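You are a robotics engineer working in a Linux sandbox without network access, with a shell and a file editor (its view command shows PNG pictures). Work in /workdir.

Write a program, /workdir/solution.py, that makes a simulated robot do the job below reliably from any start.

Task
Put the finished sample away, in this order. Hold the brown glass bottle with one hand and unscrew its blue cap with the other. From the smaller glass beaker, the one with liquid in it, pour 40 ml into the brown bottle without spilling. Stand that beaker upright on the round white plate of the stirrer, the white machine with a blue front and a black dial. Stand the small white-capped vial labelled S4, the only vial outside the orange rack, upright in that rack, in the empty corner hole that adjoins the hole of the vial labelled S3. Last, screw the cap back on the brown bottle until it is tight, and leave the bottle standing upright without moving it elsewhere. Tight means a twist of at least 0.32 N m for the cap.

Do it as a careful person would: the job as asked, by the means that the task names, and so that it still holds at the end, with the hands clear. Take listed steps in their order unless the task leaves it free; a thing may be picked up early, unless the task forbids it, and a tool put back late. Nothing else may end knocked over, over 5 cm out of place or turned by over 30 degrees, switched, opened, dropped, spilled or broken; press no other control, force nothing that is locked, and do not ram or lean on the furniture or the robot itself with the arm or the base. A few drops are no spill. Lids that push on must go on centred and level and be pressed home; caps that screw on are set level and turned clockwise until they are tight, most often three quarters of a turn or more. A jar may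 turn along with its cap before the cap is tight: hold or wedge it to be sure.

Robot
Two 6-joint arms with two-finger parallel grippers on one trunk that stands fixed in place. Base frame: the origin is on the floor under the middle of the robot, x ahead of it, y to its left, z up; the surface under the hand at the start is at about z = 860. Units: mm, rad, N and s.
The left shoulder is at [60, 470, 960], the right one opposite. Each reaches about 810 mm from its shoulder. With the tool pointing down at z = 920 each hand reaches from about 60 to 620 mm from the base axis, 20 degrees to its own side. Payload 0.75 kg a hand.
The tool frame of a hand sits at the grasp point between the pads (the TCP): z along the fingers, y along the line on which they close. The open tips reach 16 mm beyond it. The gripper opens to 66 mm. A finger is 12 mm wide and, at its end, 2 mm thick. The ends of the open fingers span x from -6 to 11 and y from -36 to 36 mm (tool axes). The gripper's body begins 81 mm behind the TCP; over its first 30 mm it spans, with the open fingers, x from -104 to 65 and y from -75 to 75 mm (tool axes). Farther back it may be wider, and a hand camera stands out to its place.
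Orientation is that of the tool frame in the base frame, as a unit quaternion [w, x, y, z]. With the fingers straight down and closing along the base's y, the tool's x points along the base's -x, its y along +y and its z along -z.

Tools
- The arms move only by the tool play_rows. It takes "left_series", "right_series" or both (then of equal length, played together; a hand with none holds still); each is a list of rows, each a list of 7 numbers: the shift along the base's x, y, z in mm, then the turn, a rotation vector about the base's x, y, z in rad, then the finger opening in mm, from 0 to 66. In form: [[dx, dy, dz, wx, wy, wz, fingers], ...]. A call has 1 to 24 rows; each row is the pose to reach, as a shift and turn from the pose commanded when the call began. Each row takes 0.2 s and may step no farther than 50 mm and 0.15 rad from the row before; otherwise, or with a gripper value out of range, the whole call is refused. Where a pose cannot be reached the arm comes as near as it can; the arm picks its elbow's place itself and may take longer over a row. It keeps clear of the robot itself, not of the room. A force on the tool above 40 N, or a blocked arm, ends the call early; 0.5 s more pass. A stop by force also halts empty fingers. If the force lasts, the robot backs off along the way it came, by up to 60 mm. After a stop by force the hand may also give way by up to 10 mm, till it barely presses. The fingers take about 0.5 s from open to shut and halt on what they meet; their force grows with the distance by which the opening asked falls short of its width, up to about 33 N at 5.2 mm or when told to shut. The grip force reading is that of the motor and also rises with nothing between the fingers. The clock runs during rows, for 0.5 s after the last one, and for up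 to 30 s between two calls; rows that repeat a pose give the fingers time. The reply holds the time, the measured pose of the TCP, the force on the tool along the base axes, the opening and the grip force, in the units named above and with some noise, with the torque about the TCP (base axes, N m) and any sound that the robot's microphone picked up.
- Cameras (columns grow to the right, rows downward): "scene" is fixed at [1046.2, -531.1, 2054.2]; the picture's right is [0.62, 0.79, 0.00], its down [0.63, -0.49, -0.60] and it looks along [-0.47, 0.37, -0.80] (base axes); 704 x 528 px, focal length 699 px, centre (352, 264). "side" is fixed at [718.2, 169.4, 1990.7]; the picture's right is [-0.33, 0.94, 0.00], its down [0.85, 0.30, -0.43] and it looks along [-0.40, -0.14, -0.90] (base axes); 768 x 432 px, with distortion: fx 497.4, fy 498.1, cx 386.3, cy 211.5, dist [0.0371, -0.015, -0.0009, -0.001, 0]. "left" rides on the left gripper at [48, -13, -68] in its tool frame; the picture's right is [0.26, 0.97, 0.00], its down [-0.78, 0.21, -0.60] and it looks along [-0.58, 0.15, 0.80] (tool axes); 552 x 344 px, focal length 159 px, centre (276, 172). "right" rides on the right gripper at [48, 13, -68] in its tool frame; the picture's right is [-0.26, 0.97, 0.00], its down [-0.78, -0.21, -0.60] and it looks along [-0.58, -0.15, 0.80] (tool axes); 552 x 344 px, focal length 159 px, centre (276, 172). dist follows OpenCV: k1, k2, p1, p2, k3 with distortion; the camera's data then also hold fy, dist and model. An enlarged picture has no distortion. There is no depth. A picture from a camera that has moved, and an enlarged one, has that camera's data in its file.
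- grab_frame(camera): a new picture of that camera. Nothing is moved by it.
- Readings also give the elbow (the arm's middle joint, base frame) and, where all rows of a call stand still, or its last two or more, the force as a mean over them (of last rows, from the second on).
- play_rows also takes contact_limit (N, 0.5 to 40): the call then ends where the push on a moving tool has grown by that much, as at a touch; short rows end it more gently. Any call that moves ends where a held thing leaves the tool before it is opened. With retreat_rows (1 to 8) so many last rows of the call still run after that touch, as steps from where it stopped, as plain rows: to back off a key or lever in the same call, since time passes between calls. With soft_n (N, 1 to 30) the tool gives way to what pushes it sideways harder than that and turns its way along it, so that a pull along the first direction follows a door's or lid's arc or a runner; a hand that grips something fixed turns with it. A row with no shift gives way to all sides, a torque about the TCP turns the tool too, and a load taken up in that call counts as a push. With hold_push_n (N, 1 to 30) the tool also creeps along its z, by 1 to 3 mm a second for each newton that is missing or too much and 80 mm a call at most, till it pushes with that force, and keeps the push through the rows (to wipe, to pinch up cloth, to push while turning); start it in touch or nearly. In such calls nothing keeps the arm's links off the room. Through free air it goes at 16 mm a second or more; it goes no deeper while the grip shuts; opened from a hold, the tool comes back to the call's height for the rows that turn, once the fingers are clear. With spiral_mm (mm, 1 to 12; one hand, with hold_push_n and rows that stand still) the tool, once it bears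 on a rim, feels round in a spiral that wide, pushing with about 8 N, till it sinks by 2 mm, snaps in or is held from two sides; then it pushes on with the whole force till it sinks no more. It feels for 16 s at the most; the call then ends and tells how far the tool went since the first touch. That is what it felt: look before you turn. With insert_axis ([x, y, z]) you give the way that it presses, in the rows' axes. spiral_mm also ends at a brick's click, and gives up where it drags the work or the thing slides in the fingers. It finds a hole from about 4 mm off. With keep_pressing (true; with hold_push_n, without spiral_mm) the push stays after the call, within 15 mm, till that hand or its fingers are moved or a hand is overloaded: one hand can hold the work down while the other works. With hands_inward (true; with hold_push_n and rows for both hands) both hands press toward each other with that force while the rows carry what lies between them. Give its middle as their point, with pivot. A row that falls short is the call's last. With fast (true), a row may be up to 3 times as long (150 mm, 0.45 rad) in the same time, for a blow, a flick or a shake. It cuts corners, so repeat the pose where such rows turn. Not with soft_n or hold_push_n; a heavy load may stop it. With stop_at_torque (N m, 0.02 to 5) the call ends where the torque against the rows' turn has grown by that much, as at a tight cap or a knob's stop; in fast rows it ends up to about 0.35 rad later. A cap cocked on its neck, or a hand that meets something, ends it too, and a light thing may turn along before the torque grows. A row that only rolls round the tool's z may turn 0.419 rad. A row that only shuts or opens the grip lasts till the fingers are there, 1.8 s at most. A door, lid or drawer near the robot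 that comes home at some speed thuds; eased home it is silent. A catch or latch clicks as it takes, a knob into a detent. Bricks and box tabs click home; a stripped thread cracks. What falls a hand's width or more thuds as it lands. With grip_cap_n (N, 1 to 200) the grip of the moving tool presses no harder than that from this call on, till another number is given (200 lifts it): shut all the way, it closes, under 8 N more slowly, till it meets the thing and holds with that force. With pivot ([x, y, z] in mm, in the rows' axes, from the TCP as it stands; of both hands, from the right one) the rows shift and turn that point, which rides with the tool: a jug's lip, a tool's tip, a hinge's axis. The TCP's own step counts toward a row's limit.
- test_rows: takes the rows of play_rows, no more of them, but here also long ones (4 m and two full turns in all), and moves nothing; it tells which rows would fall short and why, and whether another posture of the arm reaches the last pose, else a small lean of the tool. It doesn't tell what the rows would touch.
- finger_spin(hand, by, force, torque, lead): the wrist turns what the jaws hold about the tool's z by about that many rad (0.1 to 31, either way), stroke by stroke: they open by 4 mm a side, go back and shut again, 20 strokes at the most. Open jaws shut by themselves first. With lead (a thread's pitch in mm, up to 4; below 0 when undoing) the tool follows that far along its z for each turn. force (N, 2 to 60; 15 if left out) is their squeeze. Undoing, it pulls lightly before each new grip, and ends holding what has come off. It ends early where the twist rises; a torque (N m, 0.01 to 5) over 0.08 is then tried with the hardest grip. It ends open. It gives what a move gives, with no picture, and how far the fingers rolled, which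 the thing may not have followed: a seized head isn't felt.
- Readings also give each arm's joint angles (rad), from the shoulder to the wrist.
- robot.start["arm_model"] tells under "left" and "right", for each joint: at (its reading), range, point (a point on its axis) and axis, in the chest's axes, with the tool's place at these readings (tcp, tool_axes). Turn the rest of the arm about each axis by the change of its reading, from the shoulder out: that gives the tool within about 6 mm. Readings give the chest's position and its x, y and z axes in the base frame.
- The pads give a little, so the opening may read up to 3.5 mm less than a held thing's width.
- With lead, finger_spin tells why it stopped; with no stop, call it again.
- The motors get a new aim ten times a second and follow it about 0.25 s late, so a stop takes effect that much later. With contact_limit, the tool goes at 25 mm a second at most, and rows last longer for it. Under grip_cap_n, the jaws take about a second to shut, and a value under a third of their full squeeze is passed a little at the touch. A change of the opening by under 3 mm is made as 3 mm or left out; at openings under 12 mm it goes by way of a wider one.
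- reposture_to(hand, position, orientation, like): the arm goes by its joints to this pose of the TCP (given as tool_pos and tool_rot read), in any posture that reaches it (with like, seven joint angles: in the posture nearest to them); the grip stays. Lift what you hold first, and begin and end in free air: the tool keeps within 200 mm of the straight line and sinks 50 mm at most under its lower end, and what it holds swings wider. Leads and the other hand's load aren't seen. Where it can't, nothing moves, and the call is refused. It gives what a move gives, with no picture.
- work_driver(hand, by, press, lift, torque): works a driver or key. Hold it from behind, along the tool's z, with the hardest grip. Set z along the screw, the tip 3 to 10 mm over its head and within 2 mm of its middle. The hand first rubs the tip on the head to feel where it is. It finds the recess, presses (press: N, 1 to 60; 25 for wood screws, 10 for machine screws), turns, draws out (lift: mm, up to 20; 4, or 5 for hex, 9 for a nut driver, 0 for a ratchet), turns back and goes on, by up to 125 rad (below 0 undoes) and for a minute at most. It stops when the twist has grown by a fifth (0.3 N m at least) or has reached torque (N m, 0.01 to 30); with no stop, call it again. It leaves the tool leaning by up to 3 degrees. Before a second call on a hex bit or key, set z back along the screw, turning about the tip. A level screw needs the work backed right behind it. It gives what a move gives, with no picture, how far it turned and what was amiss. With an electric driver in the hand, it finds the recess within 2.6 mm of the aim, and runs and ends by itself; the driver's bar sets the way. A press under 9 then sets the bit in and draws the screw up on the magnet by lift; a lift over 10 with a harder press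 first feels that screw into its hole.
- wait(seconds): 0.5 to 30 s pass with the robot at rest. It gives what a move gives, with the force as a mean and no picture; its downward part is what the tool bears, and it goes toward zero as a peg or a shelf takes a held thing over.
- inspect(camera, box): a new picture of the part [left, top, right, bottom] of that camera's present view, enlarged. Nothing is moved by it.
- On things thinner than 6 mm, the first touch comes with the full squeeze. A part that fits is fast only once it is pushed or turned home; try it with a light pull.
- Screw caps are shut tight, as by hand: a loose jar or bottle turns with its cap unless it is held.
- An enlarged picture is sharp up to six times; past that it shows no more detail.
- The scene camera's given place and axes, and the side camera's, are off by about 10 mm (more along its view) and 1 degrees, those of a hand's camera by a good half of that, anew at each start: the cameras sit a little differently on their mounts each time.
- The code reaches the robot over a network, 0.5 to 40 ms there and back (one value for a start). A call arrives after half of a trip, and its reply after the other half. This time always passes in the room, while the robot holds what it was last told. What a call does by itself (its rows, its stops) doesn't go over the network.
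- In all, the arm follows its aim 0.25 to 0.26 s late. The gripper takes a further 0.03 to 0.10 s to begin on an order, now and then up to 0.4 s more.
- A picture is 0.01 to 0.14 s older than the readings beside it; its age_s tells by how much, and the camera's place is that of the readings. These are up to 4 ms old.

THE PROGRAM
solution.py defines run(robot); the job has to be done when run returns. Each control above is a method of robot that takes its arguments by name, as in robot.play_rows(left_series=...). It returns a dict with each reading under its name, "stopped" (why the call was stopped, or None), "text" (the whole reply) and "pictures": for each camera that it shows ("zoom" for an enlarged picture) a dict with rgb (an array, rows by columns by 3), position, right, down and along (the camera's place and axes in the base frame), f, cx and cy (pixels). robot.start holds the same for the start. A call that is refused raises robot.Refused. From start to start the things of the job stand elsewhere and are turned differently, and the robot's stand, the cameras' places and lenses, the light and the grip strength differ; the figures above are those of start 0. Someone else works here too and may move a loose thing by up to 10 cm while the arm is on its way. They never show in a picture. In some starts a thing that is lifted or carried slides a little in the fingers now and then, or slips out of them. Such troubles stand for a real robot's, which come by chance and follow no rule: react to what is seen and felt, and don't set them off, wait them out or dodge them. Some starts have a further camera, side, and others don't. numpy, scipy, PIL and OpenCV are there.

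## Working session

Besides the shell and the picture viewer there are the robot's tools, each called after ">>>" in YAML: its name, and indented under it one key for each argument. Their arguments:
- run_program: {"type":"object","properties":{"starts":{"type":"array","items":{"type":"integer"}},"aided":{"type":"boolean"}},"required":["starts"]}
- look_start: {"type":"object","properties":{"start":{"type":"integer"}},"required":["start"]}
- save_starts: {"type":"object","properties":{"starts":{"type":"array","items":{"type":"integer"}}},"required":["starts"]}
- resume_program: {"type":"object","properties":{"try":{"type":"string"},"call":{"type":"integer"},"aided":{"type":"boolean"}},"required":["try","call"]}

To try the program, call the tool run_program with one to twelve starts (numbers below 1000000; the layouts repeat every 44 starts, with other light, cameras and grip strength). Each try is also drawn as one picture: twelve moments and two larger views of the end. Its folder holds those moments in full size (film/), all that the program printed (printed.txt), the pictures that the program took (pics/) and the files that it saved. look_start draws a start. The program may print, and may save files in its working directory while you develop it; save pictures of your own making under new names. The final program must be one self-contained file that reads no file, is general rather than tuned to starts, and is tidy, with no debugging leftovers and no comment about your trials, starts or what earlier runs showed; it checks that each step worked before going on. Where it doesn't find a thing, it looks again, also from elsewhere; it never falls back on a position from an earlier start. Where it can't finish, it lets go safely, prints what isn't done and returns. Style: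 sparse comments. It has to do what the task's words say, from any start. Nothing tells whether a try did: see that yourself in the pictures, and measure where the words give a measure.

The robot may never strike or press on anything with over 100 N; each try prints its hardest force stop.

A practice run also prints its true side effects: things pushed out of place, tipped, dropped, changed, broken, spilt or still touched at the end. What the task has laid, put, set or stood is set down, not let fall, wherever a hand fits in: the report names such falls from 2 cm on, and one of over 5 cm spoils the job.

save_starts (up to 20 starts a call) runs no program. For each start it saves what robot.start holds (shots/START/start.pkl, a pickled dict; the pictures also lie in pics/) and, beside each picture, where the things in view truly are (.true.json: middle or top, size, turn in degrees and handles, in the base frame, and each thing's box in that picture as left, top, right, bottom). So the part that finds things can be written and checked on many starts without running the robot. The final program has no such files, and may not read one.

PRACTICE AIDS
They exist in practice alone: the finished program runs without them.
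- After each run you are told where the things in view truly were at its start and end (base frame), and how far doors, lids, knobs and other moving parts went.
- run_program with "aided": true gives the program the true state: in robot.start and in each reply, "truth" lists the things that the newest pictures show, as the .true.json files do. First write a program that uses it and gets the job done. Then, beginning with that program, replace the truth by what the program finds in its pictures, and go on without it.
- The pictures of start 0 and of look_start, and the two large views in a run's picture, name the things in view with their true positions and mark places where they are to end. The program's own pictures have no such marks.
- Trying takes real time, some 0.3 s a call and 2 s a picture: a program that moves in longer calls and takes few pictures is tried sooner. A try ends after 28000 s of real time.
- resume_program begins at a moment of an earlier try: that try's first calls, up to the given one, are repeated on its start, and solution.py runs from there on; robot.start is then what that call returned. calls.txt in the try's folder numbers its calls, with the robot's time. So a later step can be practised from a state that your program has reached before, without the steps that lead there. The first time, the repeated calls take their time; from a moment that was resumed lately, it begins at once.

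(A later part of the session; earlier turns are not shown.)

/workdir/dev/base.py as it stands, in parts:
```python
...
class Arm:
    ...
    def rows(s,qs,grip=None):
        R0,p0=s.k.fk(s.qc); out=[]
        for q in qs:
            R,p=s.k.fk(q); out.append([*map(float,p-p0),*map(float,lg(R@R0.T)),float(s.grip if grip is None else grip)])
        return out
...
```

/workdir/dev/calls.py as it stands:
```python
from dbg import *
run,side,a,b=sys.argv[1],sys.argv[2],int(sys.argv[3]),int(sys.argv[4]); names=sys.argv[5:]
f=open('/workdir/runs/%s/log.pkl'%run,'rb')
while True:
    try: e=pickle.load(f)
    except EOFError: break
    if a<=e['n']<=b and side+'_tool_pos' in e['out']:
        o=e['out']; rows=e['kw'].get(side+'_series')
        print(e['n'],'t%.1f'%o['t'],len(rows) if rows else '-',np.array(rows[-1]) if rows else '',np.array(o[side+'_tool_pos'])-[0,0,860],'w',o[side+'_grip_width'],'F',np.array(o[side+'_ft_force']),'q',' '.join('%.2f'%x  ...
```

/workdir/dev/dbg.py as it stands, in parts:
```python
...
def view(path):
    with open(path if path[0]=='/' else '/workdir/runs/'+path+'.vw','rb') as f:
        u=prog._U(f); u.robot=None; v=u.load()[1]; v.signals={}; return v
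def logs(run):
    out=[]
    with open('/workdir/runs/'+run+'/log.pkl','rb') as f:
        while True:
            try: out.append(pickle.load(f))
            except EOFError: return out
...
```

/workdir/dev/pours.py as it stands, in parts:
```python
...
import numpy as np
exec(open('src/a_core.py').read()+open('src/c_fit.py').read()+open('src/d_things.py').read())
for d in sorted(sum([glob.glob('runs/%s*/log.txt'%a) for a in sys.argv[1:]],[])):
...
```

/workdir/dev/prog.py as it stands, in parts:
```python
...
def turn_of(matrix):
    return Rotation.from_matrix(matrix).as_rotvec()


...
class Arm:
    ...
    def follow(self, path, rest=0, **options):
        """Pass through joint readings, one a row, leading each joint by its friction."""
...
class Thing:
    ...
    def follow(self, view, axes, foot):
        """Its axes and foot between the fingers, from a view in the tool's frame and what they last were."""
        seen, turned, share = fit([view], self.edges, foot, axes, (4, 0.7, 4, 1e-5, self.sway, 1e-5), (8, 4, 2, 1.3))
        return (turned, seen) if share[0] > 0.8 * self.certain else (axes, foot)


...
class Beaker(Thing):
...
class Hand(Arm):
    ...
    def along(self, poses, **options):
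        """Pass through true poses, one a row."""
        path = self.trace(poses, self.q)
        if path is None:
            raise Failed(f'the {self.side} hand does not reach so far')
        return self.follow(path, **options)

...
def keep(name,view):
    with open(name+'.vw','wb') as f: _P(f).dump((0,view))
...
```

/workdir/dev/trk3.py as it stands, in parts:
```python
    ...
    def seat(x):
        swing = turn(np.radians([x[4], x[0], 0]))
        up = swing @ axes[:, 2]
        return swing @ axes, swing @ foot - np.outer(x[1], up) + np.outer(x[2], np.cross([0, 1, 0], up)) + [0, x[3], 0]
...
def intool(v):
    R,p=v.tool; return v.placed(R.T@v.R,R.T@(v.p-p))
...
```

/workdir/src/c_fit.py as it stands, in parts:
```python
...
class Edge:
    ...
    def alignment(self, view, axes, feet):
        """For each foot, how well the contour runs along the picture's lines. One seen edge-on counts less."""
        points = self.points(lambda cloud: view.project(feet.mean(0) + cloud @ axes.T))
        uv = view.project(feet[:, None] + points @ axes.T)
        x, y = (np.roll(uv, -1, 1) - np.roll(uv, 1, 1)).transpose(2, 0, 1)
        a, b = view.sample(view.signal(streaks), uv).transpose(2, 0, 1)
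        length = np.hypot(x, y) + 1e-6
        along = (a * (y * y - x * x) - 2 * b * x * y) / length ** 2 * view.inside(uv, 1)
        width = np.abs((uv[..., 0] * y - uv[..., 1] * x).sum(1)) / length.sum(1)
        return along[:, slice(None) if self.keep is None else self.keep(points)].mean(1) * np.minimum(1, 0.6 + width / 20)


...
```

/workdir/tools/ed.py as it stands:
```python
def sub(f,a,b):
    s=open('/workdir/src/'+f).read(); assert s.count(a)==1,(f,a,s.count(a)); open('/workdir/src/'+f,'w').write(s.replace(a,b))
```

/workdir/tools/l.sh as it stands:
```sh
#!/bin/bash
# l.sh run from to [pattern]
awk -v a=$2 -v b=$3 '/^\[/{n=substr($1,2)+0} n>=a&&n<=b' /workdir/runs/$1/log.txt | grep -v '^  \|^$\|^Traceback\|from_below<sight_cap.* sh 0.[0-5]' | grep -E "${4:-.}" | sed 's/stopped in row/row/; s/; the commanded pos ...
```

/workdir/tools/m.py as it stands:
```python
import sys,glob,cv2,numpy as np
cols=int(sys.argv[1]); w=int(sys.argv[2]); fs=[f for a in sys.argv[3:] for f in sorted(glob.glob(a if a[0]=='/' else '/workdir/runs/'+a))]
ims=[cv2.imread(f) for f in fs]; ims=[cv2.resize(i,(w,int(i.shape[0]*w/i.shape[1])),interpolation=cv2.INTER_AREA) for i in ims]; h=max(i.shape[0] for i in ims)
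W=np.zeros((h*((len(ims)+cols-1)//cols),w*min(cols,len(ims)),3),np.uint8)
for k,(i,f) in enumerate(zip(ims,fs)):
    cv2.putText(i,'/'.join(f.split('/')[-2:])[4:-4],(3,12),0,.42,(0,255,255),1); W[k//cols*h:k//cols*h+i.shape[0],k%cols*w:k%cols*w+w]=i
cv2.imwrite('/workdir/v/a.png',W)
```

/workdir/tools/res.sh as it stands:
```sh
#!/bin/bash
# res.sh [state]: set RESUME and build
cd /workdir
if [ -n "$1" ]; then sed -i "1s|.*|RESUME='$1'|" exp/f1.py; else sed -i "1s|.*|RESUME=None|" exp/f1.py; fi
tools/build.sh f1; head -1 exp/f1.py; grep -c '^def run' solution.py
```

View /workdir/v/a.png

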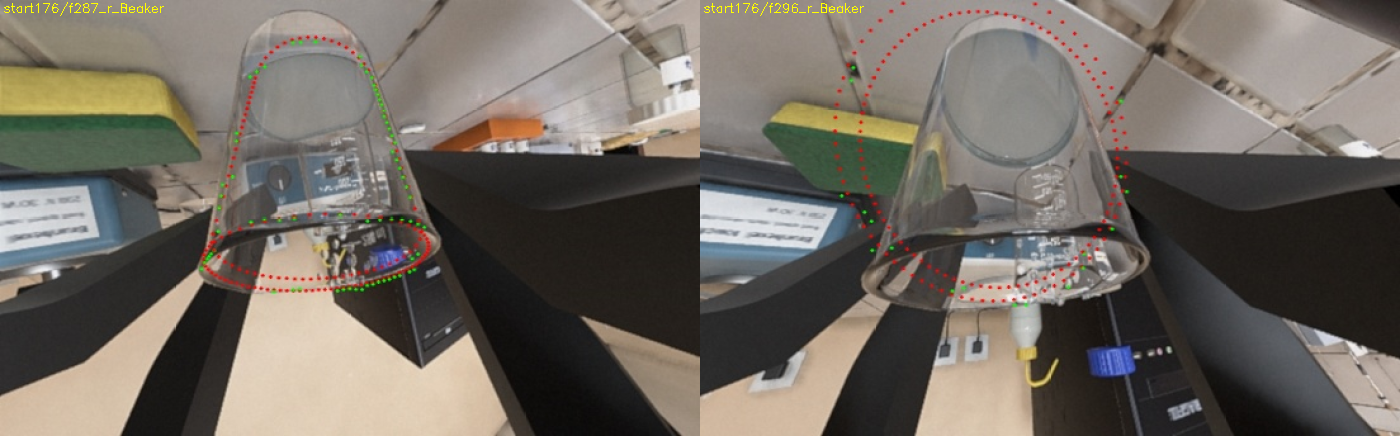

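```bash
cd /workdir && PYTHONPATH=tools python3 - <<'E'
from ed import sub
sub('c_fit.py','''        return along[:, slice(None) if self.keep is None else self.keep(points)].mean(1) * np.minimum(1, 0.6 + width / 20)
''','''        along = along if self.keep is None else along[:, self.keep(points)]
        return along.sum(1) / max(along.shape[1], 30) * np.minimum(1, 0.6 + width / 20)
''')
E
tools/res.sh; cd dev; cat > trk4.py <<'E'
from dbg import *
from trk3 import intool
B=Beaker()
n=0
for f in sorted(sum([glob.glob('/workdir/runs/%s/f*_r_Beaker.vw'%a) for a in sys.argv[1:]],[])):
    v=view(f); ax,ft=B.follow(intool(v),*v.seat); R,p=v.tool; n+=1
    t=lambda a:np.degrees(np.arccos(min(1,(R@a)[2,2])))
    tt=v.truth and v.truth['tilt']
    if ft is not v.seat[1] or (tt is not None and abs(t(ax)-tt)>4):
        print(f[14:-12],'NEW' if ft is not v.seat[1] else 'same','turn',np.degrees(turn_of(ax@v.seat[0].T)),'tilt old %.1f new %.1f true %s'%(t(v.seat[0]),t(ax),tt), v.truth and (p+R@(ft+36*ax[:,2])-v.truth['centre']))
print(n)
E
time python3 trk4.py '05[0-7]_start*'
```

```text
RESUME=None
1
050_start28/f190 NEW turn [-0.  -3.8 -0. ] tilt old 0.8 new 3.9 true 3 [-13.6  -1.8   5.3]
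050_start30/f161 NEW turn [-0.2 -2.7 -0. ] tilt old 0.7 new 3.4 true 2 [2.3 1.1 2.5]
050_start33/f143 NEW turn [-1.4 -0.3 -0. ] tilt old 0.3 new 0.7 true 3 [-3.   2.5  1.4]
054_start28/f187 NEW turn [-0.1 -5.9 -0. ] tilt old 0.6 new 6.5 true 6 [-8.8 -3.5  3.8]
054_start28/f222 NEW turn [ 1.3 -4.8  0. ] tilt old 28.9 new 24.9 true 26 [-8.1 -1.8  2.2]
055_start39/f177 NEW turn [ 0.9 -3.4  0. ] tilt old 0.2 new 3.4 true 1 [8.  0.4 1.5]
055_start39/f261 NEW turn [ 1.3 -3.1  0. ] tilt old 0.6 new 3.5 true 1 [8.2 1.1 2.2]
055_start72/f139 NEW turn [ 0.5 -0.7  0. ] tilt old 0.5 new 1.3 true 0 [-11.4  -5.    3.1]
055_start72/f155 NEW turn [ 0.2 -4.3  0. ] tilt old 0.2 new 4.1 true 2 [-13.8  -1.9   3. ]
055_start72/f182 NEW turn [ 0.3 -2.6  0. ] tilt old 0.4 new 2.8 true 9 [-10.8  -5.1  16.5]
055_start72/f188 NEW turn [-0.3 -7.4 -0. ] tilt old 0.2 new 7.5 true 7 [-11.   -2.5   3.4]
055_start72/f230 NEW turn [ 0.3 -8.1  0. ] tilt old 66.7 new 58.6 true 60 [-8.9 -0.8  2.9]
055_start72/f324 NEW turn [-0.2 -6.2  0. ] tilt old 0.4 new 6.4 true 6 [-12.3  -8.    4.1]
057_start176/f162 NEW turn [ 0.3 -2.6  0. ] tilt old 28.5 new 25.9 true 25 [-5.8  0.3  1.9]
057_start176/f287 NEW turn [  0.3 -32.1  -0. ] tilt old 0.2 new 32.3 true 28 [-3.   1.9  2.3]
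057_start176/f296 NEW turn [ 1.1 -0.4 -0. ] tilt old 0.4 new 1.0 true 1 [-5.   1.   1.4]
057_start181/f179 NEW turn [-0.3 -0.9  0. ] tilt old 0.4 new 0.5 true 2 [-3.3 -8.6  2.1]
057_start181/f237 NEW turn [ 0.7 -3.9  0. ] tilt old 0.3 new 4.1 true 2 [ -2.6 -11.    2. ]
057_start185/f242 NEW turn [ 0.2 -3.8  0. ] tilt old 0.2 new 3.7 true 2 [-3.3 -2.   1.1]
303
real	2m2.779s
user	2m1.521s
sys	0m1.096s
```

```bash
cd /workdir && grep -n 'stop:' runs/057_start182/log.txt | grep -v torque | cut -c1-330; grep '=====' runs/057_start182/log.txt; grep -h 'content\|measure\|Pouring.tip\|plan_pour' runs/057_start181/log.txt | grep -v fit | cut -c1-150
```

```text
179:[467 t847] right nudge<settle<grip<tighten stop: stopped in row 6 (right hand): the force on the tool passed its limit at 40 N (the readings are from after the stop) (hand on the other arm); the commanded pose is now the measured one [19.6 13.7 12.9] T+0.31 w56.1 [449.4 -94.8 120.4] ['stops so far: 1, the hardest at 40 N', '
188:[509 t941] right fingers<let_go<regain<grip stop: stopped in row 1 (right hand): the force on the tool passed its limit at 40 N (the readings are from after the stop); the commanded pose is now the measured one [3.8 4.8 3. ] T-0.02 w54.6 [445.6 -85.2 142.9] ['stops so far: 2, the hardest at 40 N', 'stopped in row 1 (right ha
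[0 t0] ===== 0 survey
[54 t100] ===== 1 open
[158 t351] ===== 2 pour
[286 t549] ===== 3 stand
[340 t627] ===== 4 stow
[402 t719] ===== 5 close
[142 t278] Beaker.content 58.15
[142 t278] Beaker.content 59.11
[142 t278] Beaker.content 56.56
[142 t278] Pouring.measure 58.15
[142 t278] Pouring.plan_pour 0.34 0.00 0.75 spout 2.18
[170 t329] Pouring.tip 52.50 75.66 75.85
[203 t373] Beaker.content 15.36
[203 t373] Beaker.content 16.99
[203 t373] Beaker.content 15.20
[203 t373] Pouring.measure 15.36
[399 t685] right follow<along<stroke<g stop: stopped in row 12 (right hand): the torque grew by the amount asked; the commanded pose is now the measur
```

```bash
cd /workdir && W=260 tools/l.sh 057_start182 402 545 '' | grep -v ' mind ' | cut -c1-250; cd dev; python3 calls.py 057_start182 right 455 472 | cut -c1-200
```

```text
[402 t719] ===== 5 close
[404 t722] fit Bottle confirm<confirm<g sh 0.63 [439.5 -93.7 1. ] moved [-0.2 -0. 1. ] tilt0.0 err [0.5 -0.7 1. ]
[404 t722] Bottle.confirm True False blue -9.95
[406 t727] fit Cap confirm<inspect<look_at sh 0.99 [389.2 -491.1 -1.7] moved [-0.3 -0.5 -1.7] tilt0.0 err [1.2 -2.1 -1.7]
[411 t742] fit Bottle confirm<confirm<g sh 0.63 [438.3 -94.2 1.8] moved [-1.2 -0.5 1.8] tilt0.0 err [-0.7 -1.2 1.8]
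[411 t742] Bottle.confirm True False blue -14.69
[418 t753] fit Bottle confirm<confirm<g sh 0.64 [439.8 -96. 2.7] moved [1.5 -1.8 2.7] tilt0.0 err [0.8 -3. 2.7]
[418 t753] Bottle.confirm True False blue -41.82
[423 t762] shut left brown bottle 59.60 [438. -92.8 102.4]
[424 t763] hold left 1.37 -0.22 1.78 w 59.40
[430 t768] fit Cap confirm<inspect<pick_cap sh 0.97 [387.6 -490.4 -0.8] moved [-1.6 0.8 -0.8] tilt0.0 err [-0.4 -1.4 -0.8]
[434 t776] shut right blue cap 45.80 [387.9 -490.2 21.7]
[435 t776] fit Cap confirm<pick_cap<refit sh 0.98 [387.7 -490.9 0.4] moved [0.1 -0.5 0.4] tilt0.0 err [-0.3 -0.9 -0.6]
[437 t778] fit Cap follow<review<review sh 0.73 [4.1 -0.7 -838.5] moved [-0.1 -0.7 0.5] tilt167.0 
[437 t778] review Cap pick_cap<refit NEW turn [-0. 1.9 0. ] foot [-0.1 -0.7 0.5] err [0.1 -1.7 -0.7] tilt 1.86 0
[438 t778] fit Cap from_below<refit<close sh 0.86 [437.5 -92.5 -1.2] moved [2.5 -2.1 -1.2] tilt0.0 err [50.5 397.5 -42.2]
[438 t778] fit Cap from_below<refit<close sh 0.86 [437.6 -92.6 -0.9] moved [-1.9 3.1 -0.9] tilt0.0 err [50.6 397.4 -41.9]
[438 t778] fit Cap from_below<refit<close sh 0.24 [440.8 -99.7 2.5] moved [-3.2 1.4 2.5] tilt0.0 err [53.8 390.3 -38.5]
[442 t786] fit Cap follow<review<review sh 0.86 [4.4 -0.4 -839.6] moved [0.3 0.3 -1.1] tilt169.7 
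[442 t786] review Cap centre<refit NEW turn [0. -0.7 -0. ] foot [0.2 -0.4 -0.5] err [0.1 -1.8 0.7] tilt 2.31 2
[449 t798] fit Cap from_below<sight_cap<centre sh 0.82 [436.2 -91.2 142.5] moved [-1.5 1.2 4.8] tilt0.4 err [-0.9 -0.3 -0.5]
[449 t798] fit Cap from_below<sight_cap<centre sh 0.82 [436.3 -91.3 142.9] moved [-1.4 1.1 -0.8] tilt0.4 err [-0.8 -0.4 -0.1]
[449 t798] fit Cap from_below<sight_cap<centre sh 0.82 [436.4 -91.5 143.2] moved [-1.3 1. -6.5] tilt0.5 err [-0.7 -0.5 0.2]
[456 t810] fit Cap from_below<sight_cap<centre sh 0.82 [437.2 -91.8 141.7] moved [-0.4 0.4 4.9] tilt0.5 err [-0.9 0.1 -0.3]
[456 t810] fit Cap from_below<sight_cap<centre sh 0.82 [437.2 -91.9 142. ] moved [-0.3 0.3 -0.9] tilt0.5 err [-0.8 0. 0. ]
[456 t810] fit Cap from_below<sight_cap<centre sh 0.82 [437.3 -92. 142.3] moved [-0.3 0.2 -6.6] tilt0.5 err [-0.8 -0.1 0.3]
[462 t821] ease refit 23.88 [0.6 0.8 0.1] T-0.01 [438.8 -93.4 133.3]
[467 t847] right nudge<settle<grip<tighten stop: row 6 (right hand): the force on the tool passed its limit at 40 N (the readings are from after the stop) (hand on the other arm) [19.6 13.7 12.9] T+0.31 w56.1 [449.4 -94.8 120.4] ['stops so far: 1, th
[471 t854] shut right blue cap 45.80 [444.8 -90.2 144.5]
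[474 t863] stroke -2.00 -0.22 [-19.1 -22.1 -9.1] T+0.07 tw 0.00 [443.6 -88.1 149.1] hw 58.70 
[483 t881] shut right blue cap 45.80 [443.8 -86.9 142. ]
[485 t889] stroke -2.00 -0.23 [-12. -15.8 0.8] T+0.14 tw 0.05 [445. -87.5 140.8] hw 58.50 
[494 t907] shut right blue cap 45.30 [444.8 -86.3 146.5]
[496 t914] stroke -2.00 -0.22 [-11.9 -13.6 -0.2] T+0.10 tw 0.11 [444.5 -86.6 145.4] hw 58.50 
[505 t932] shut right blue cap 44.70 [444.7 -85.6 144. ]
[507 t940] stroke -2.00 -0.22 [-11.6 -16.1 -3.4] T+0.11 tw 0.02 [445.7 -85.7 142.9] hw 58.30 
[509 t941] right fingers<let_go<regain<grip stop: row 1 (right hand): the force on the tool passed its limit at 40 N (the readings are from after the stop) [3.8 4.8 3. ] T-0.02 w54.6 [445.6 -85.2 142.9] ['stops so far: 2, the hardest at 40 N', 'stopp
[516 t957] shut right blue cap 44.90 [444.8 -84.5 139.3]
[518 t964] right follow<along<stroke<g stop: row 20 (right hand): the torque grew by the amount asked [0.5 0.7 1. ] T-0.12 w44.9 [445.2 -85.2 138.5] ['stops so far: 2, the hardest at 40 N', 'stopped in row 20 (right hand): the torque grew by the amou
[518 t964] stroke -2.00 0.48 [0.5 0.7 1. ] T-0.12 tw 0.12 [445.2 -85.2 138.5] hw 57.60 row 20 (right hand): the torque grew by the amoun
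[520 t966] stroke -0.06 0.47 [-18.6 -21.8 -10.3] T+0.65 tw 0.53 [444.7 -84.5 138.6] hw 57.40 
[521 t967] stroke -0.06 0.41 [-20.3 -24. -11.5] T+0.69 tw 0.57 [445. -84.4 138.8] hw 57.40 
[522 t968] stroke -0.06 0.35 [-19.9 -24.1 -10.6] T+0.72 tw 0.59 [444.7 -84.3 138.9] hw 57.40 
[523 t968] stroke -0.06 0.30 [-20.5 -25. -10.9] T+0.84 tw 0.68 [444.7 -84. 139. ] hw 57.40 
[524 t969] stroke -0.06 0.25 [-22.1 -26.1 -10.7] T+1.02 tw 0.92 [444. -83.2 139. ] hw 56.80 
[524 t969] tighten 9.54 0.92
[528 t974] fit Cap from_below<sight_cap<close sh 0.70 [440.6 -84.3 115.7] moved [-2.5 0.2 -0.3] tilt2.8 err [-0.5 -0.7 -0.3]
[528 t974] fit Cap from_below<sight_cap<close sh 0.72 [440.7 -84.4 116. ] moved [-2.4 0.1 -6. ] tilt2.9 err [-0.4 -0.8 -0.1]
[542 t1000] fit Bottle confirm<confirm<g sh 0.71 [443.2 -83.8 -1. ] moved [0.2 0.6 -1. ] tilt0.0 err [1.2 0.2 -1. ]
[542 t1000] Bottle.confirm True True blue 69.97
455 t809.9 7 [ 3.  -0.5  0.9  0.  -0.  -0.   0. ] [438.  -92.6 164.2] w 45.8 F [-1.4 -0.3 -1.5] q 0.78 0.51 0.96 0.01 1.48 0.03 
457 t812.2 7 [-0.5 -0.6 -5.4 -0.   0.  -0.   0. ] [438.  -93.1 161.7] w 45.8 F [-4.9 -3.9 -2.5] q 0.78 0.51 0.97 0.02 1.47 0.03 
458 t814.1 7 [-0.8  1.3 -2.9 -0.  -0.   0.   0. ] [439.4 -92.8 158.7] w 45.8 F [11.3  9.1  7.4] q 0.78 0.51 0.98 0.02 1.46 0.02 
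459 t816.1 7 [-0.8  0.9 -2.9 -0.   0.  -0.   0. ] [438.5 -91.3 157.8] w 45.8 F [5.9 5.  5.9] q 0.78 0.51 0.99 0.01 1.45 0.02 
460 t818.0 7 [ 1.3 -1.3 -1.5  0.   0.  -0.   0. ] [437.8 -92.4 157.9] w 45.8 F [-13.2 -12.2  -4.6] q 0.78 0.50 1.00 0.02 1.44 0.03 
461 t820.0 7 [ 0.5 -0.6 -0.5  0.  -0.   0.   0. ] [438.8 -92.8 157.2] w 45.8 F [6.3 7.9 7.5] q 0.78 0.50 1.01 0.02 1.44 0.03 
462 t820.9 2 [ 0.2  0.4  2.6  0.  -0.  -0.   0. ] [439.  -92.9 154.7] w 45.8 F [0.6 0.8 0.1] q 0.78 0.50 1.02 0.02 1.43 0.02 
463 t838.8 3 [0. 0. 0. 0. 0. 0. 0.] [443.8 -88.3 142.7] w 45.8 F [-20.6 -21.9   5.9] q 0.78 0.50 1.06 0.01 1.36 0.04 
464 t839.6 1 [0. 0. 0. 0. 0. 0. 0.] [443.9 -88.2 142.7] w 45.8 F [-19.6 -21.6   5.5] q 0.78 0.50 1.06 0.01 1.36 0.04 
465 t842.1 3 [ 0.  0.  0.  0.  0.  0. 56.] [442.7 -89.3 142.6] w 55.7 F [-4.6 -3.9 -3.2] q 0.78 0.50 1.06 0.01 1.36 0.04 
466 t845.7 15 [ 1.5  0.2 -6.1 -0.  -0.   1.  56. ] [447.7 -92.9 120.4] w 57.0 F [-25.  -24.9  -5.7] q 0.71 0.62 0.92 0.15 1.52 -0.95 
467 t847.4 7 [-4.4  3.2 17.6  0.   0.   0.1 56. ] [449.9 -94.7 121.4] w 56.1 F [19.6 13.7 12.9] q 0.70 0.66 0.85 0.17 1.58 -1.03 stopped in row 6 (right hand): the force on the to
468 t849.3 7 [-7.9  6.3 43.   0.1 -0.   0.  56. ] [444.5 -86.2 148.7] w 55.7 F [ 4.9  2.6 -5.7] q 0.72 0.62 0.84 0.18 1.57 -1.01 
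469 t851.2 7 [  0.9  -1.7 -10.9  -0.    0.    0.   56. ] [442.6 -87.8 142.1] w 55.7 F [ 4.6  4.6 -5. ] q 0.71 0.61 0.87 0.19 1.56 -1.03 
470 t853.2 7 [ 1.7 -1.   2.5  0.  -0.  -0.  56. ] [445.2 -90.4 145.3] w 55.7 F [ 1.   0.7 -4.2] q 0.71 0.61 0.86 0.19 1.57 -1.03 
471 t854.5 3 [0. 0. 0. 0. 0. 0. 0.] [445.3 -90.1 145.7] w 45.8 F [3.8 3.6 0.2] q 0.71 0.61 0.86 0.19 1.56 -1.03 
472 t855.9 -  [445.  -89.8 145.8] w 45.8 F [ 2.1  2.8 -0.6] q 0.71 0.61 0.86 0.19 1.56 -1.03 
```

```bash
cd /workdir/dev && cat pours.py; python3 pours.py 2>&1 | tail -45
```

```text
import re,sys,glob
sys.path.insert(0,'dev')
import numpy as np
exec(open('src/a_core.py').read()+open('src/c_fit.py').read()+open('src/d_things.py').read())
for d in sorted(sum([glob.glob('runs/%s*/log.txt'%a) for a in sys.argv[1:]],[])):
    out=[]; tip=None; true=None; c0=None; side=None
    for l in open(d):
        w=l.split()
        if 'Pouring.plan_pour' in l: side=w[4]
        if 'review Beaker tip' in l: true=w[-1]
        if 'Pouring.tip' in l: tip=w[3:6]
        if 'Pouring.measure' in l:
            c=float(w[-1])
            if tip: out.append('%.1f>%.1f s%s at %s/%s(%s) off%+.1f'%(c0,c,side,tip[1][:4],tip[2][:4],true,(float(tip[2]) if tip[2]!='None' else np.nan)-np.degrees(Beaker.tilt_for(c))))
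            tip=None; c0=c
    print(d[5:-8],' | '.join(out))
Traceback (most recent call last):
  File "/workdir/dev/pours.py", line 4, in <module>
    exec(open('src/a_core.py').read()+open('src/c_fit.py').read()+open('src/d_things.py').read())
         ~~~~^^^^^^^^^^^^^^^^^
FileNotFoundError: [Errno 2] No such file or directory: 'src/a_core.py'
```

```bash
cd /workdir/dev && cat > spir.py <<'E'
from dbg import *
for d in sorted(sum([glob.glob('/workdir/runs/%s/log.pkl'%a) for a in sys.argv[1:]],[])):
    run=d.split('/')[-2]; L=logs(run)
    for k,e in enumerate(L):
        if 'spiral_mm' in e['kw']:
            side='left' if 'left_series' in e['kw'] else 'right'
            print(run,e['n'],side,[l for l in e['out']['text'].split('\n') if not l.startswith(('left_','right_','chest','t:')) and 'joints allow' not in l])
            for x in L[k-2:k+5]:
                o=x['out']; rows=x['kw'].get(side+'_series')
                if side+'_tool_pos' in o: print('   ',x['n'],np.array(rows[-1]) if rows else '',np.array(o[side+'_tool_pos'])-[0,0,860],np.array(o[side+'_ft_force']))
E
python3 spir.py '05*' | cut -c1-420 | tail -60; cd ..; grep -h 'ease refit' runs/05*/log.txt | awk '{printf "%s ", $5}'; echo; python3 dev/pours.py 056 057
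```

```text
055_start39 378 right ['the right tool went since the first touch: [-0.9, -1.0, -15.7]', 'stopped in row 3 (right hand): it sank and bears again, or is held from two sides; the commanded pose is now the measured one']
    376 [-1.5  0.6 -1.2  0.   0.   0.   0. ] [397.7 -71.2 153.9] [12.9 12.  13.1]
    377 [ 2.   0.1  3.4  0.  -0.  -0.   0. ] [397.7 -70.8 154. ] [4.7 6.3 6.2]
    378 [0. 0. 0. 0. 0. 0. 0.] [397.2 -71.4 138.2] [2.4 1.4 3.9]
    379 [ 0.1  0.1  7.6  0.  -0.   0.   0. ] [397.2 -71.4 138.2] [10.4 11.8  4.8]
    380 [ 0.  0.  0.  0.  0.  0. 56.] [397.4 -71.  138.3] [ 9.6 11.   4. ]
    381 [ 1.3  1.1 -2.6  0.   0.   1.  56. ] [397.8 -71.4 148.4] [-16.5 -15.6  -6.9]
    382 [-2.2 -1.2 -7.8 -0.   0.   0.  56. ] [396.7 -72.6 140.6] [-16.3 -17.6  -7.6]
056_start37 367 right ['the right tool went since the first touch: [0.5, -0.3, -15.8]', 'stopped in row 3 (right hand): it sank and bears again, or is held from two sides; the commanded pose is now the measured one']
    365 [ 0.5  0.8 -1.   0.  -0.  -0.   0. ] [348.1 -90.  155.1] [3.8 4.7 5.5]
    366 [-0.2 -1.1  0.8 -0.   0.   0.   0. ] [348.2 -89.9 154.9] [13.8 16.9 13.2]
    367 [0. 0. 0. 0. 0. 0. 0.] [348.5 -90.2 139. ] [1.7 3.  3.8]
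    368 [ 0.   0.   6.8  0.  -0.  -0.   0. ] [348.4 -90.2 139. ] [ 4.7  6.1 -1.3]
    369 [ 0.  0.  0.  0.  0.  0. 56.] [348.3 -90.2 139.2] [ 4.1  4.7 -0.6]
    370 [ 0.  -0.  -0.  -0.  -0.   1.3 56. ] [348.  -90.  143.7] [-2.2 -2.7 -2. ]
    371 [ 0.5 -1.  -0.7 -0.  -0.   0.  56. ] [348.2 -90.5 144.1] [ 0.8  1.3 -0.7]
057_start177 373 right ['the right tool went since the first touch: [2.0, 1.4, -15.3]', 'stopped in row 3 (right hand): it sank and bears again, or is held from two sides; the commanded pose is now the measured one']
    371 [ 0.   0.1 -1.2  0.  -0.  -0.   0. ] [387.2 -80.2 155.4] [15.1 15.  11.2]
    372 [-0.9 -1.1  0.1 -0.   0.   0.   0. ] [386.8 -80.4 155.3] [16.3 19.2 10.3]
    373 [0. 0. 0. 0. 0. 0. 0.] [388.7 -79.2 139.9] [2.6 3.6 3.1]
    374 [-0.1 -0.1  7.2  0.  -0.  -0.   0. ] [388.6 -79.3 140. ] [-0.9 -2.3 -7.6]
    375 [ 0.  0.  0.  0.  0.  0. 56.] [389.2 -79.4 140. ] [13.3 15.3  6.1]
    376 [ 0.  -0.  -0.   0.  -0.   1.3 56. ] [387.5 -79.5 148.6] [-13.8 -13.3  -7.1]
    377 [ 1.4  0.4 -4.6 -0.  -0.   0.  56. ] [391.3 -78.9 146.3] [ 0.  -0.9  1.5]
057_start182 463 right ['the right tool went since the first touch: [5.1, 4.1, 0.5]']
    461 [ 0.5 -0.6 -0.5  0.  -0.   0.   0. ] [438.8 -92.8 157.2] [6.3 7.9 7.5]
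    462 [ 0.2  0.4  2.6  0.  -0.  -0.   0. ] [439.  -92.9 154.7] [0.6 0.8 0.1]
    463 [0. 0. 0. 0. 0. 0. 0.] [443.8 -88.3 142.7] [-20.6 -21.9   5.9]
    464 [0. 0. 0. 0. 0. 0. 0.] [443.9 -88.2 142.7] [-19.6 -21.6   5.5]
    465 [ 0.  0.  0.  0.  0.  0. 56.] [442.7 -89.3 142.6] [-4.6 -3.9 -3.2]
    466 [ 1.5  0.2 -6.1 -0.  -0.   1.  56. ] [447.7 -92.9 120.4] [-25.  -24.9  -5.7]
    467 [-4.4  3.2 17.6  0.   0.   0.1 56. ] [449.9 -94.7 121.4] [19.6 13.7 12.9]
8.51 7.44 8.83 8.46 7.76 7.97 9.77 8.69 8.25 24.24 8.55 9.00 9.00 8.61 8.47 8.67 8.47 24.43 24.03 8.94 7.95 8.03 8.68 23.88 8.41 7.73 8.10 9.39 
056_start10 56.1>15.7 s0.00 at 76.8/76.9(53) off-1.5
056_start24 58.1>18.8 s0.25 at 75.6/75.7(53) off-0.9
056_start29 54.4>14.0 s-0.25 at 77.8/77.7(54) off-1.7
056_start37 56.9>15.2 s0.25 at 76.3/76.4(54) off-2.3
057_start176 56.4>19.4 s0.00 at 76.6/75.2(53) off-1.0 | 19.4>17.6 s0.00 at 77.6/77.5(70) off+0.2
057_start177 55.6>16.1 s0.25 at 77.1/77.4(53) off-0.7
057_start178 56.5>16.4 s0.25 at 76.6/76.2(53) off-1.7
057_start179 55.0>16.1 s-0.25 at 77.4/77.5(54) off-0.6
057_start180 54.5>14.7 s0.25 at 77.7/78.0(54) off-1.0
057_start181 58.1>15.4 s0.00 at 75.6/75.8(53) off-2.8
057_start182 55.6>17.4 s0.25 at 77.1/76.9(54) off-0.5 | 17.4>15.3 s0.25 at 78.1/78.0(72) off-0.6
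057_start183 55.7>17.0 s0.00 at 77.0/76.7(54) off-0.9
057_start184 
057_start185 59.4>18.3 s0.25 at 75.0/75.3(52) off-1.6
057_start186 57.1>18.5 s0.00 at 76.2/76.3(53) off-0.5
057_start187 55.3>14.4 s-0.50 at 77.3/77.2(54) off-1.9
```

```bash
cd /workdir && W=200 tools/l.sh 057_start178 143 156 | cut -c1-200;  W=200 tools/l.sh 057_start185 158 170 | cut -c1-200; grep -h check_bottle runs/057*/log.txt | grep fit | awk '{printf "%s ", $7}'; echo; grep -h 'fit Bottle mind' runs/057*/log.txt | awk '$8<0.4{printf "%s:%s/%s ", $1,$6,$8}'; ls runs/057_start178/f151* runs/057_start185/f16[67]*
```

```text
[143 t294] fit Beaker confirm<inspect<measure sh 0.69 [436.3 -302.3 -0.3] moved [1.3 2.2 -0.3] tilt0.0 err [-1.7 -1.3 -0.3]
[146 t296] fit Beaker confirm<inspect<measure sh 0.69 [434.8 -303.6 1.8] moved [-1.4 -1.3 1.8] tilt0.0 err [-3.2 -2.6 1.8]
[147 t296] fit Beaker confirm<measure<g sh 0.62 [435. -300.8 0.2] moved [0.2 2.8 0.2] tilt0.0 err [-3. 0.2 0.2]
[147 t296] Beaker.content 56.48
[147 t296] fit Beaker confirm<measure<g sh 0.69 [436.3 -302.3 -0.3] moved [1.3 -1.6 -0.3] tilt0.0 err [-1.7 -1.3 -0.3]
[147 t296] Beaker.content 58.01
[147 t296] fit Beaker confirm<measure<g sh 0.69 [434.8 -303.6 1.8] moved [-1.4 -1.3 1.8] tilt0.0 err [-3.2 -2.6 1.8]
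[147 t296] Beaker.content 55.70
[147 t296] Pouring.measure 56.48
[147 t296] Pouring.plan_pour 0.42 0.25 1.84 spout 4.80
[149 t299] fit Bottle mind n43 sh 0.40 [401.3 -92.7 0.1] moved [-1.9 -3.7 -0.1] tilt0.0 err [-2.7 -6.7 0.1]
[151 t301] fit Bottle mind n80 sh 0.24 [402.4 -92. -0.1] moved [-0.8 -2.9 -0.3] tilt0.0 err [-1.6 -6. -0.1]
[151 t301] fit Bottle confirm<confirm<g sh 0.48 [403.4 -85.8 -1.6] moved [-0.7 5.3 -1.6] tilt0.0 err [-0.6 0.2 -1.6]
[151 t301] Bottle.confirm True False blue -23.86
[151 t301] Traceback (most recent call last):
<run_path>.Failed: the bottle is no longer where it was
[159 t312] shut right small beaker 52.10 [406.8 -177.4 40.6]
[161 t314] review Beaker lift<pour same err [-4.2 -5.6 2.7] tilt 0.26 0
[165 t323] review Beaker tip<g same err [-0.3 -4.4 3.7] tilt 28.86 29
[166 t323] fit Bottle check_bottle<tip<g sh 0.27 [363.7 -51.9 -0.9] moved [0. 0.6 -0.5] tilt0.0 err [0.7 -0.9 -0.9]
[167 t323] fit Bottle check_bottle<tip<g sh 0.22 [363.4 -51.3 -0.3] moved [-0.3 1.2 0. ] tilt0.0 err [0.4 -0.3 -0.3]
[167 t323] Traceback (most recent call last):
<run_path>.Failed: the bottle is not seen under the beaker
0.35 0.26 0.82 0.50 0.24 0.79 0.46 0.39 0.46 0.43 0.49 0.44 0.27 0.22 0.27 0.49 0.55 
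[147:n76/0.38 [177:n38/0.37 [203:n75/0.39 [216:n75/0.37 [151:n80/0.24 [262:n54/0.31 [282:n35/0.37 [140:n90/0.37 [146:n51/0.37 [150:n72/0.29 [174:n60/0.38 [207:n50/0.39 [211:n71/0.30 [240:n63/0.34 [264:n51/0.35 [277:n50/0.39 [280:n72/0.30 [62:n38/0.37 [64:n57/0.35 [337:n57/0.33 runs/057_start178/f151_13_Bottle.jpg
runs/057_start178/f151_13_Bottle.vw
runs/057_start178/f151_14_Bottle.jpg
runs/057_start178/f151_14_Bottle.vw
runs/057_start185/f166_19_Bottle.jpg
runs/057_start185/f166_19_Bottle.vw
runs/057_start185/f167_20_Bottle.jpg
runs/057_start185/f167_20_Bottle.vw
```

```bash
cd /workdir && python3 tools/m.py 3 520 '057_start178/f151_1[34]_Bottle.jpg' '057_start185/f16[67]_*_Bottle.jpg' '057_start185/f211_*_Bottle.jpg' '057_start185/f150_*_Bottle.jpg'
```

```text
(no output)
```

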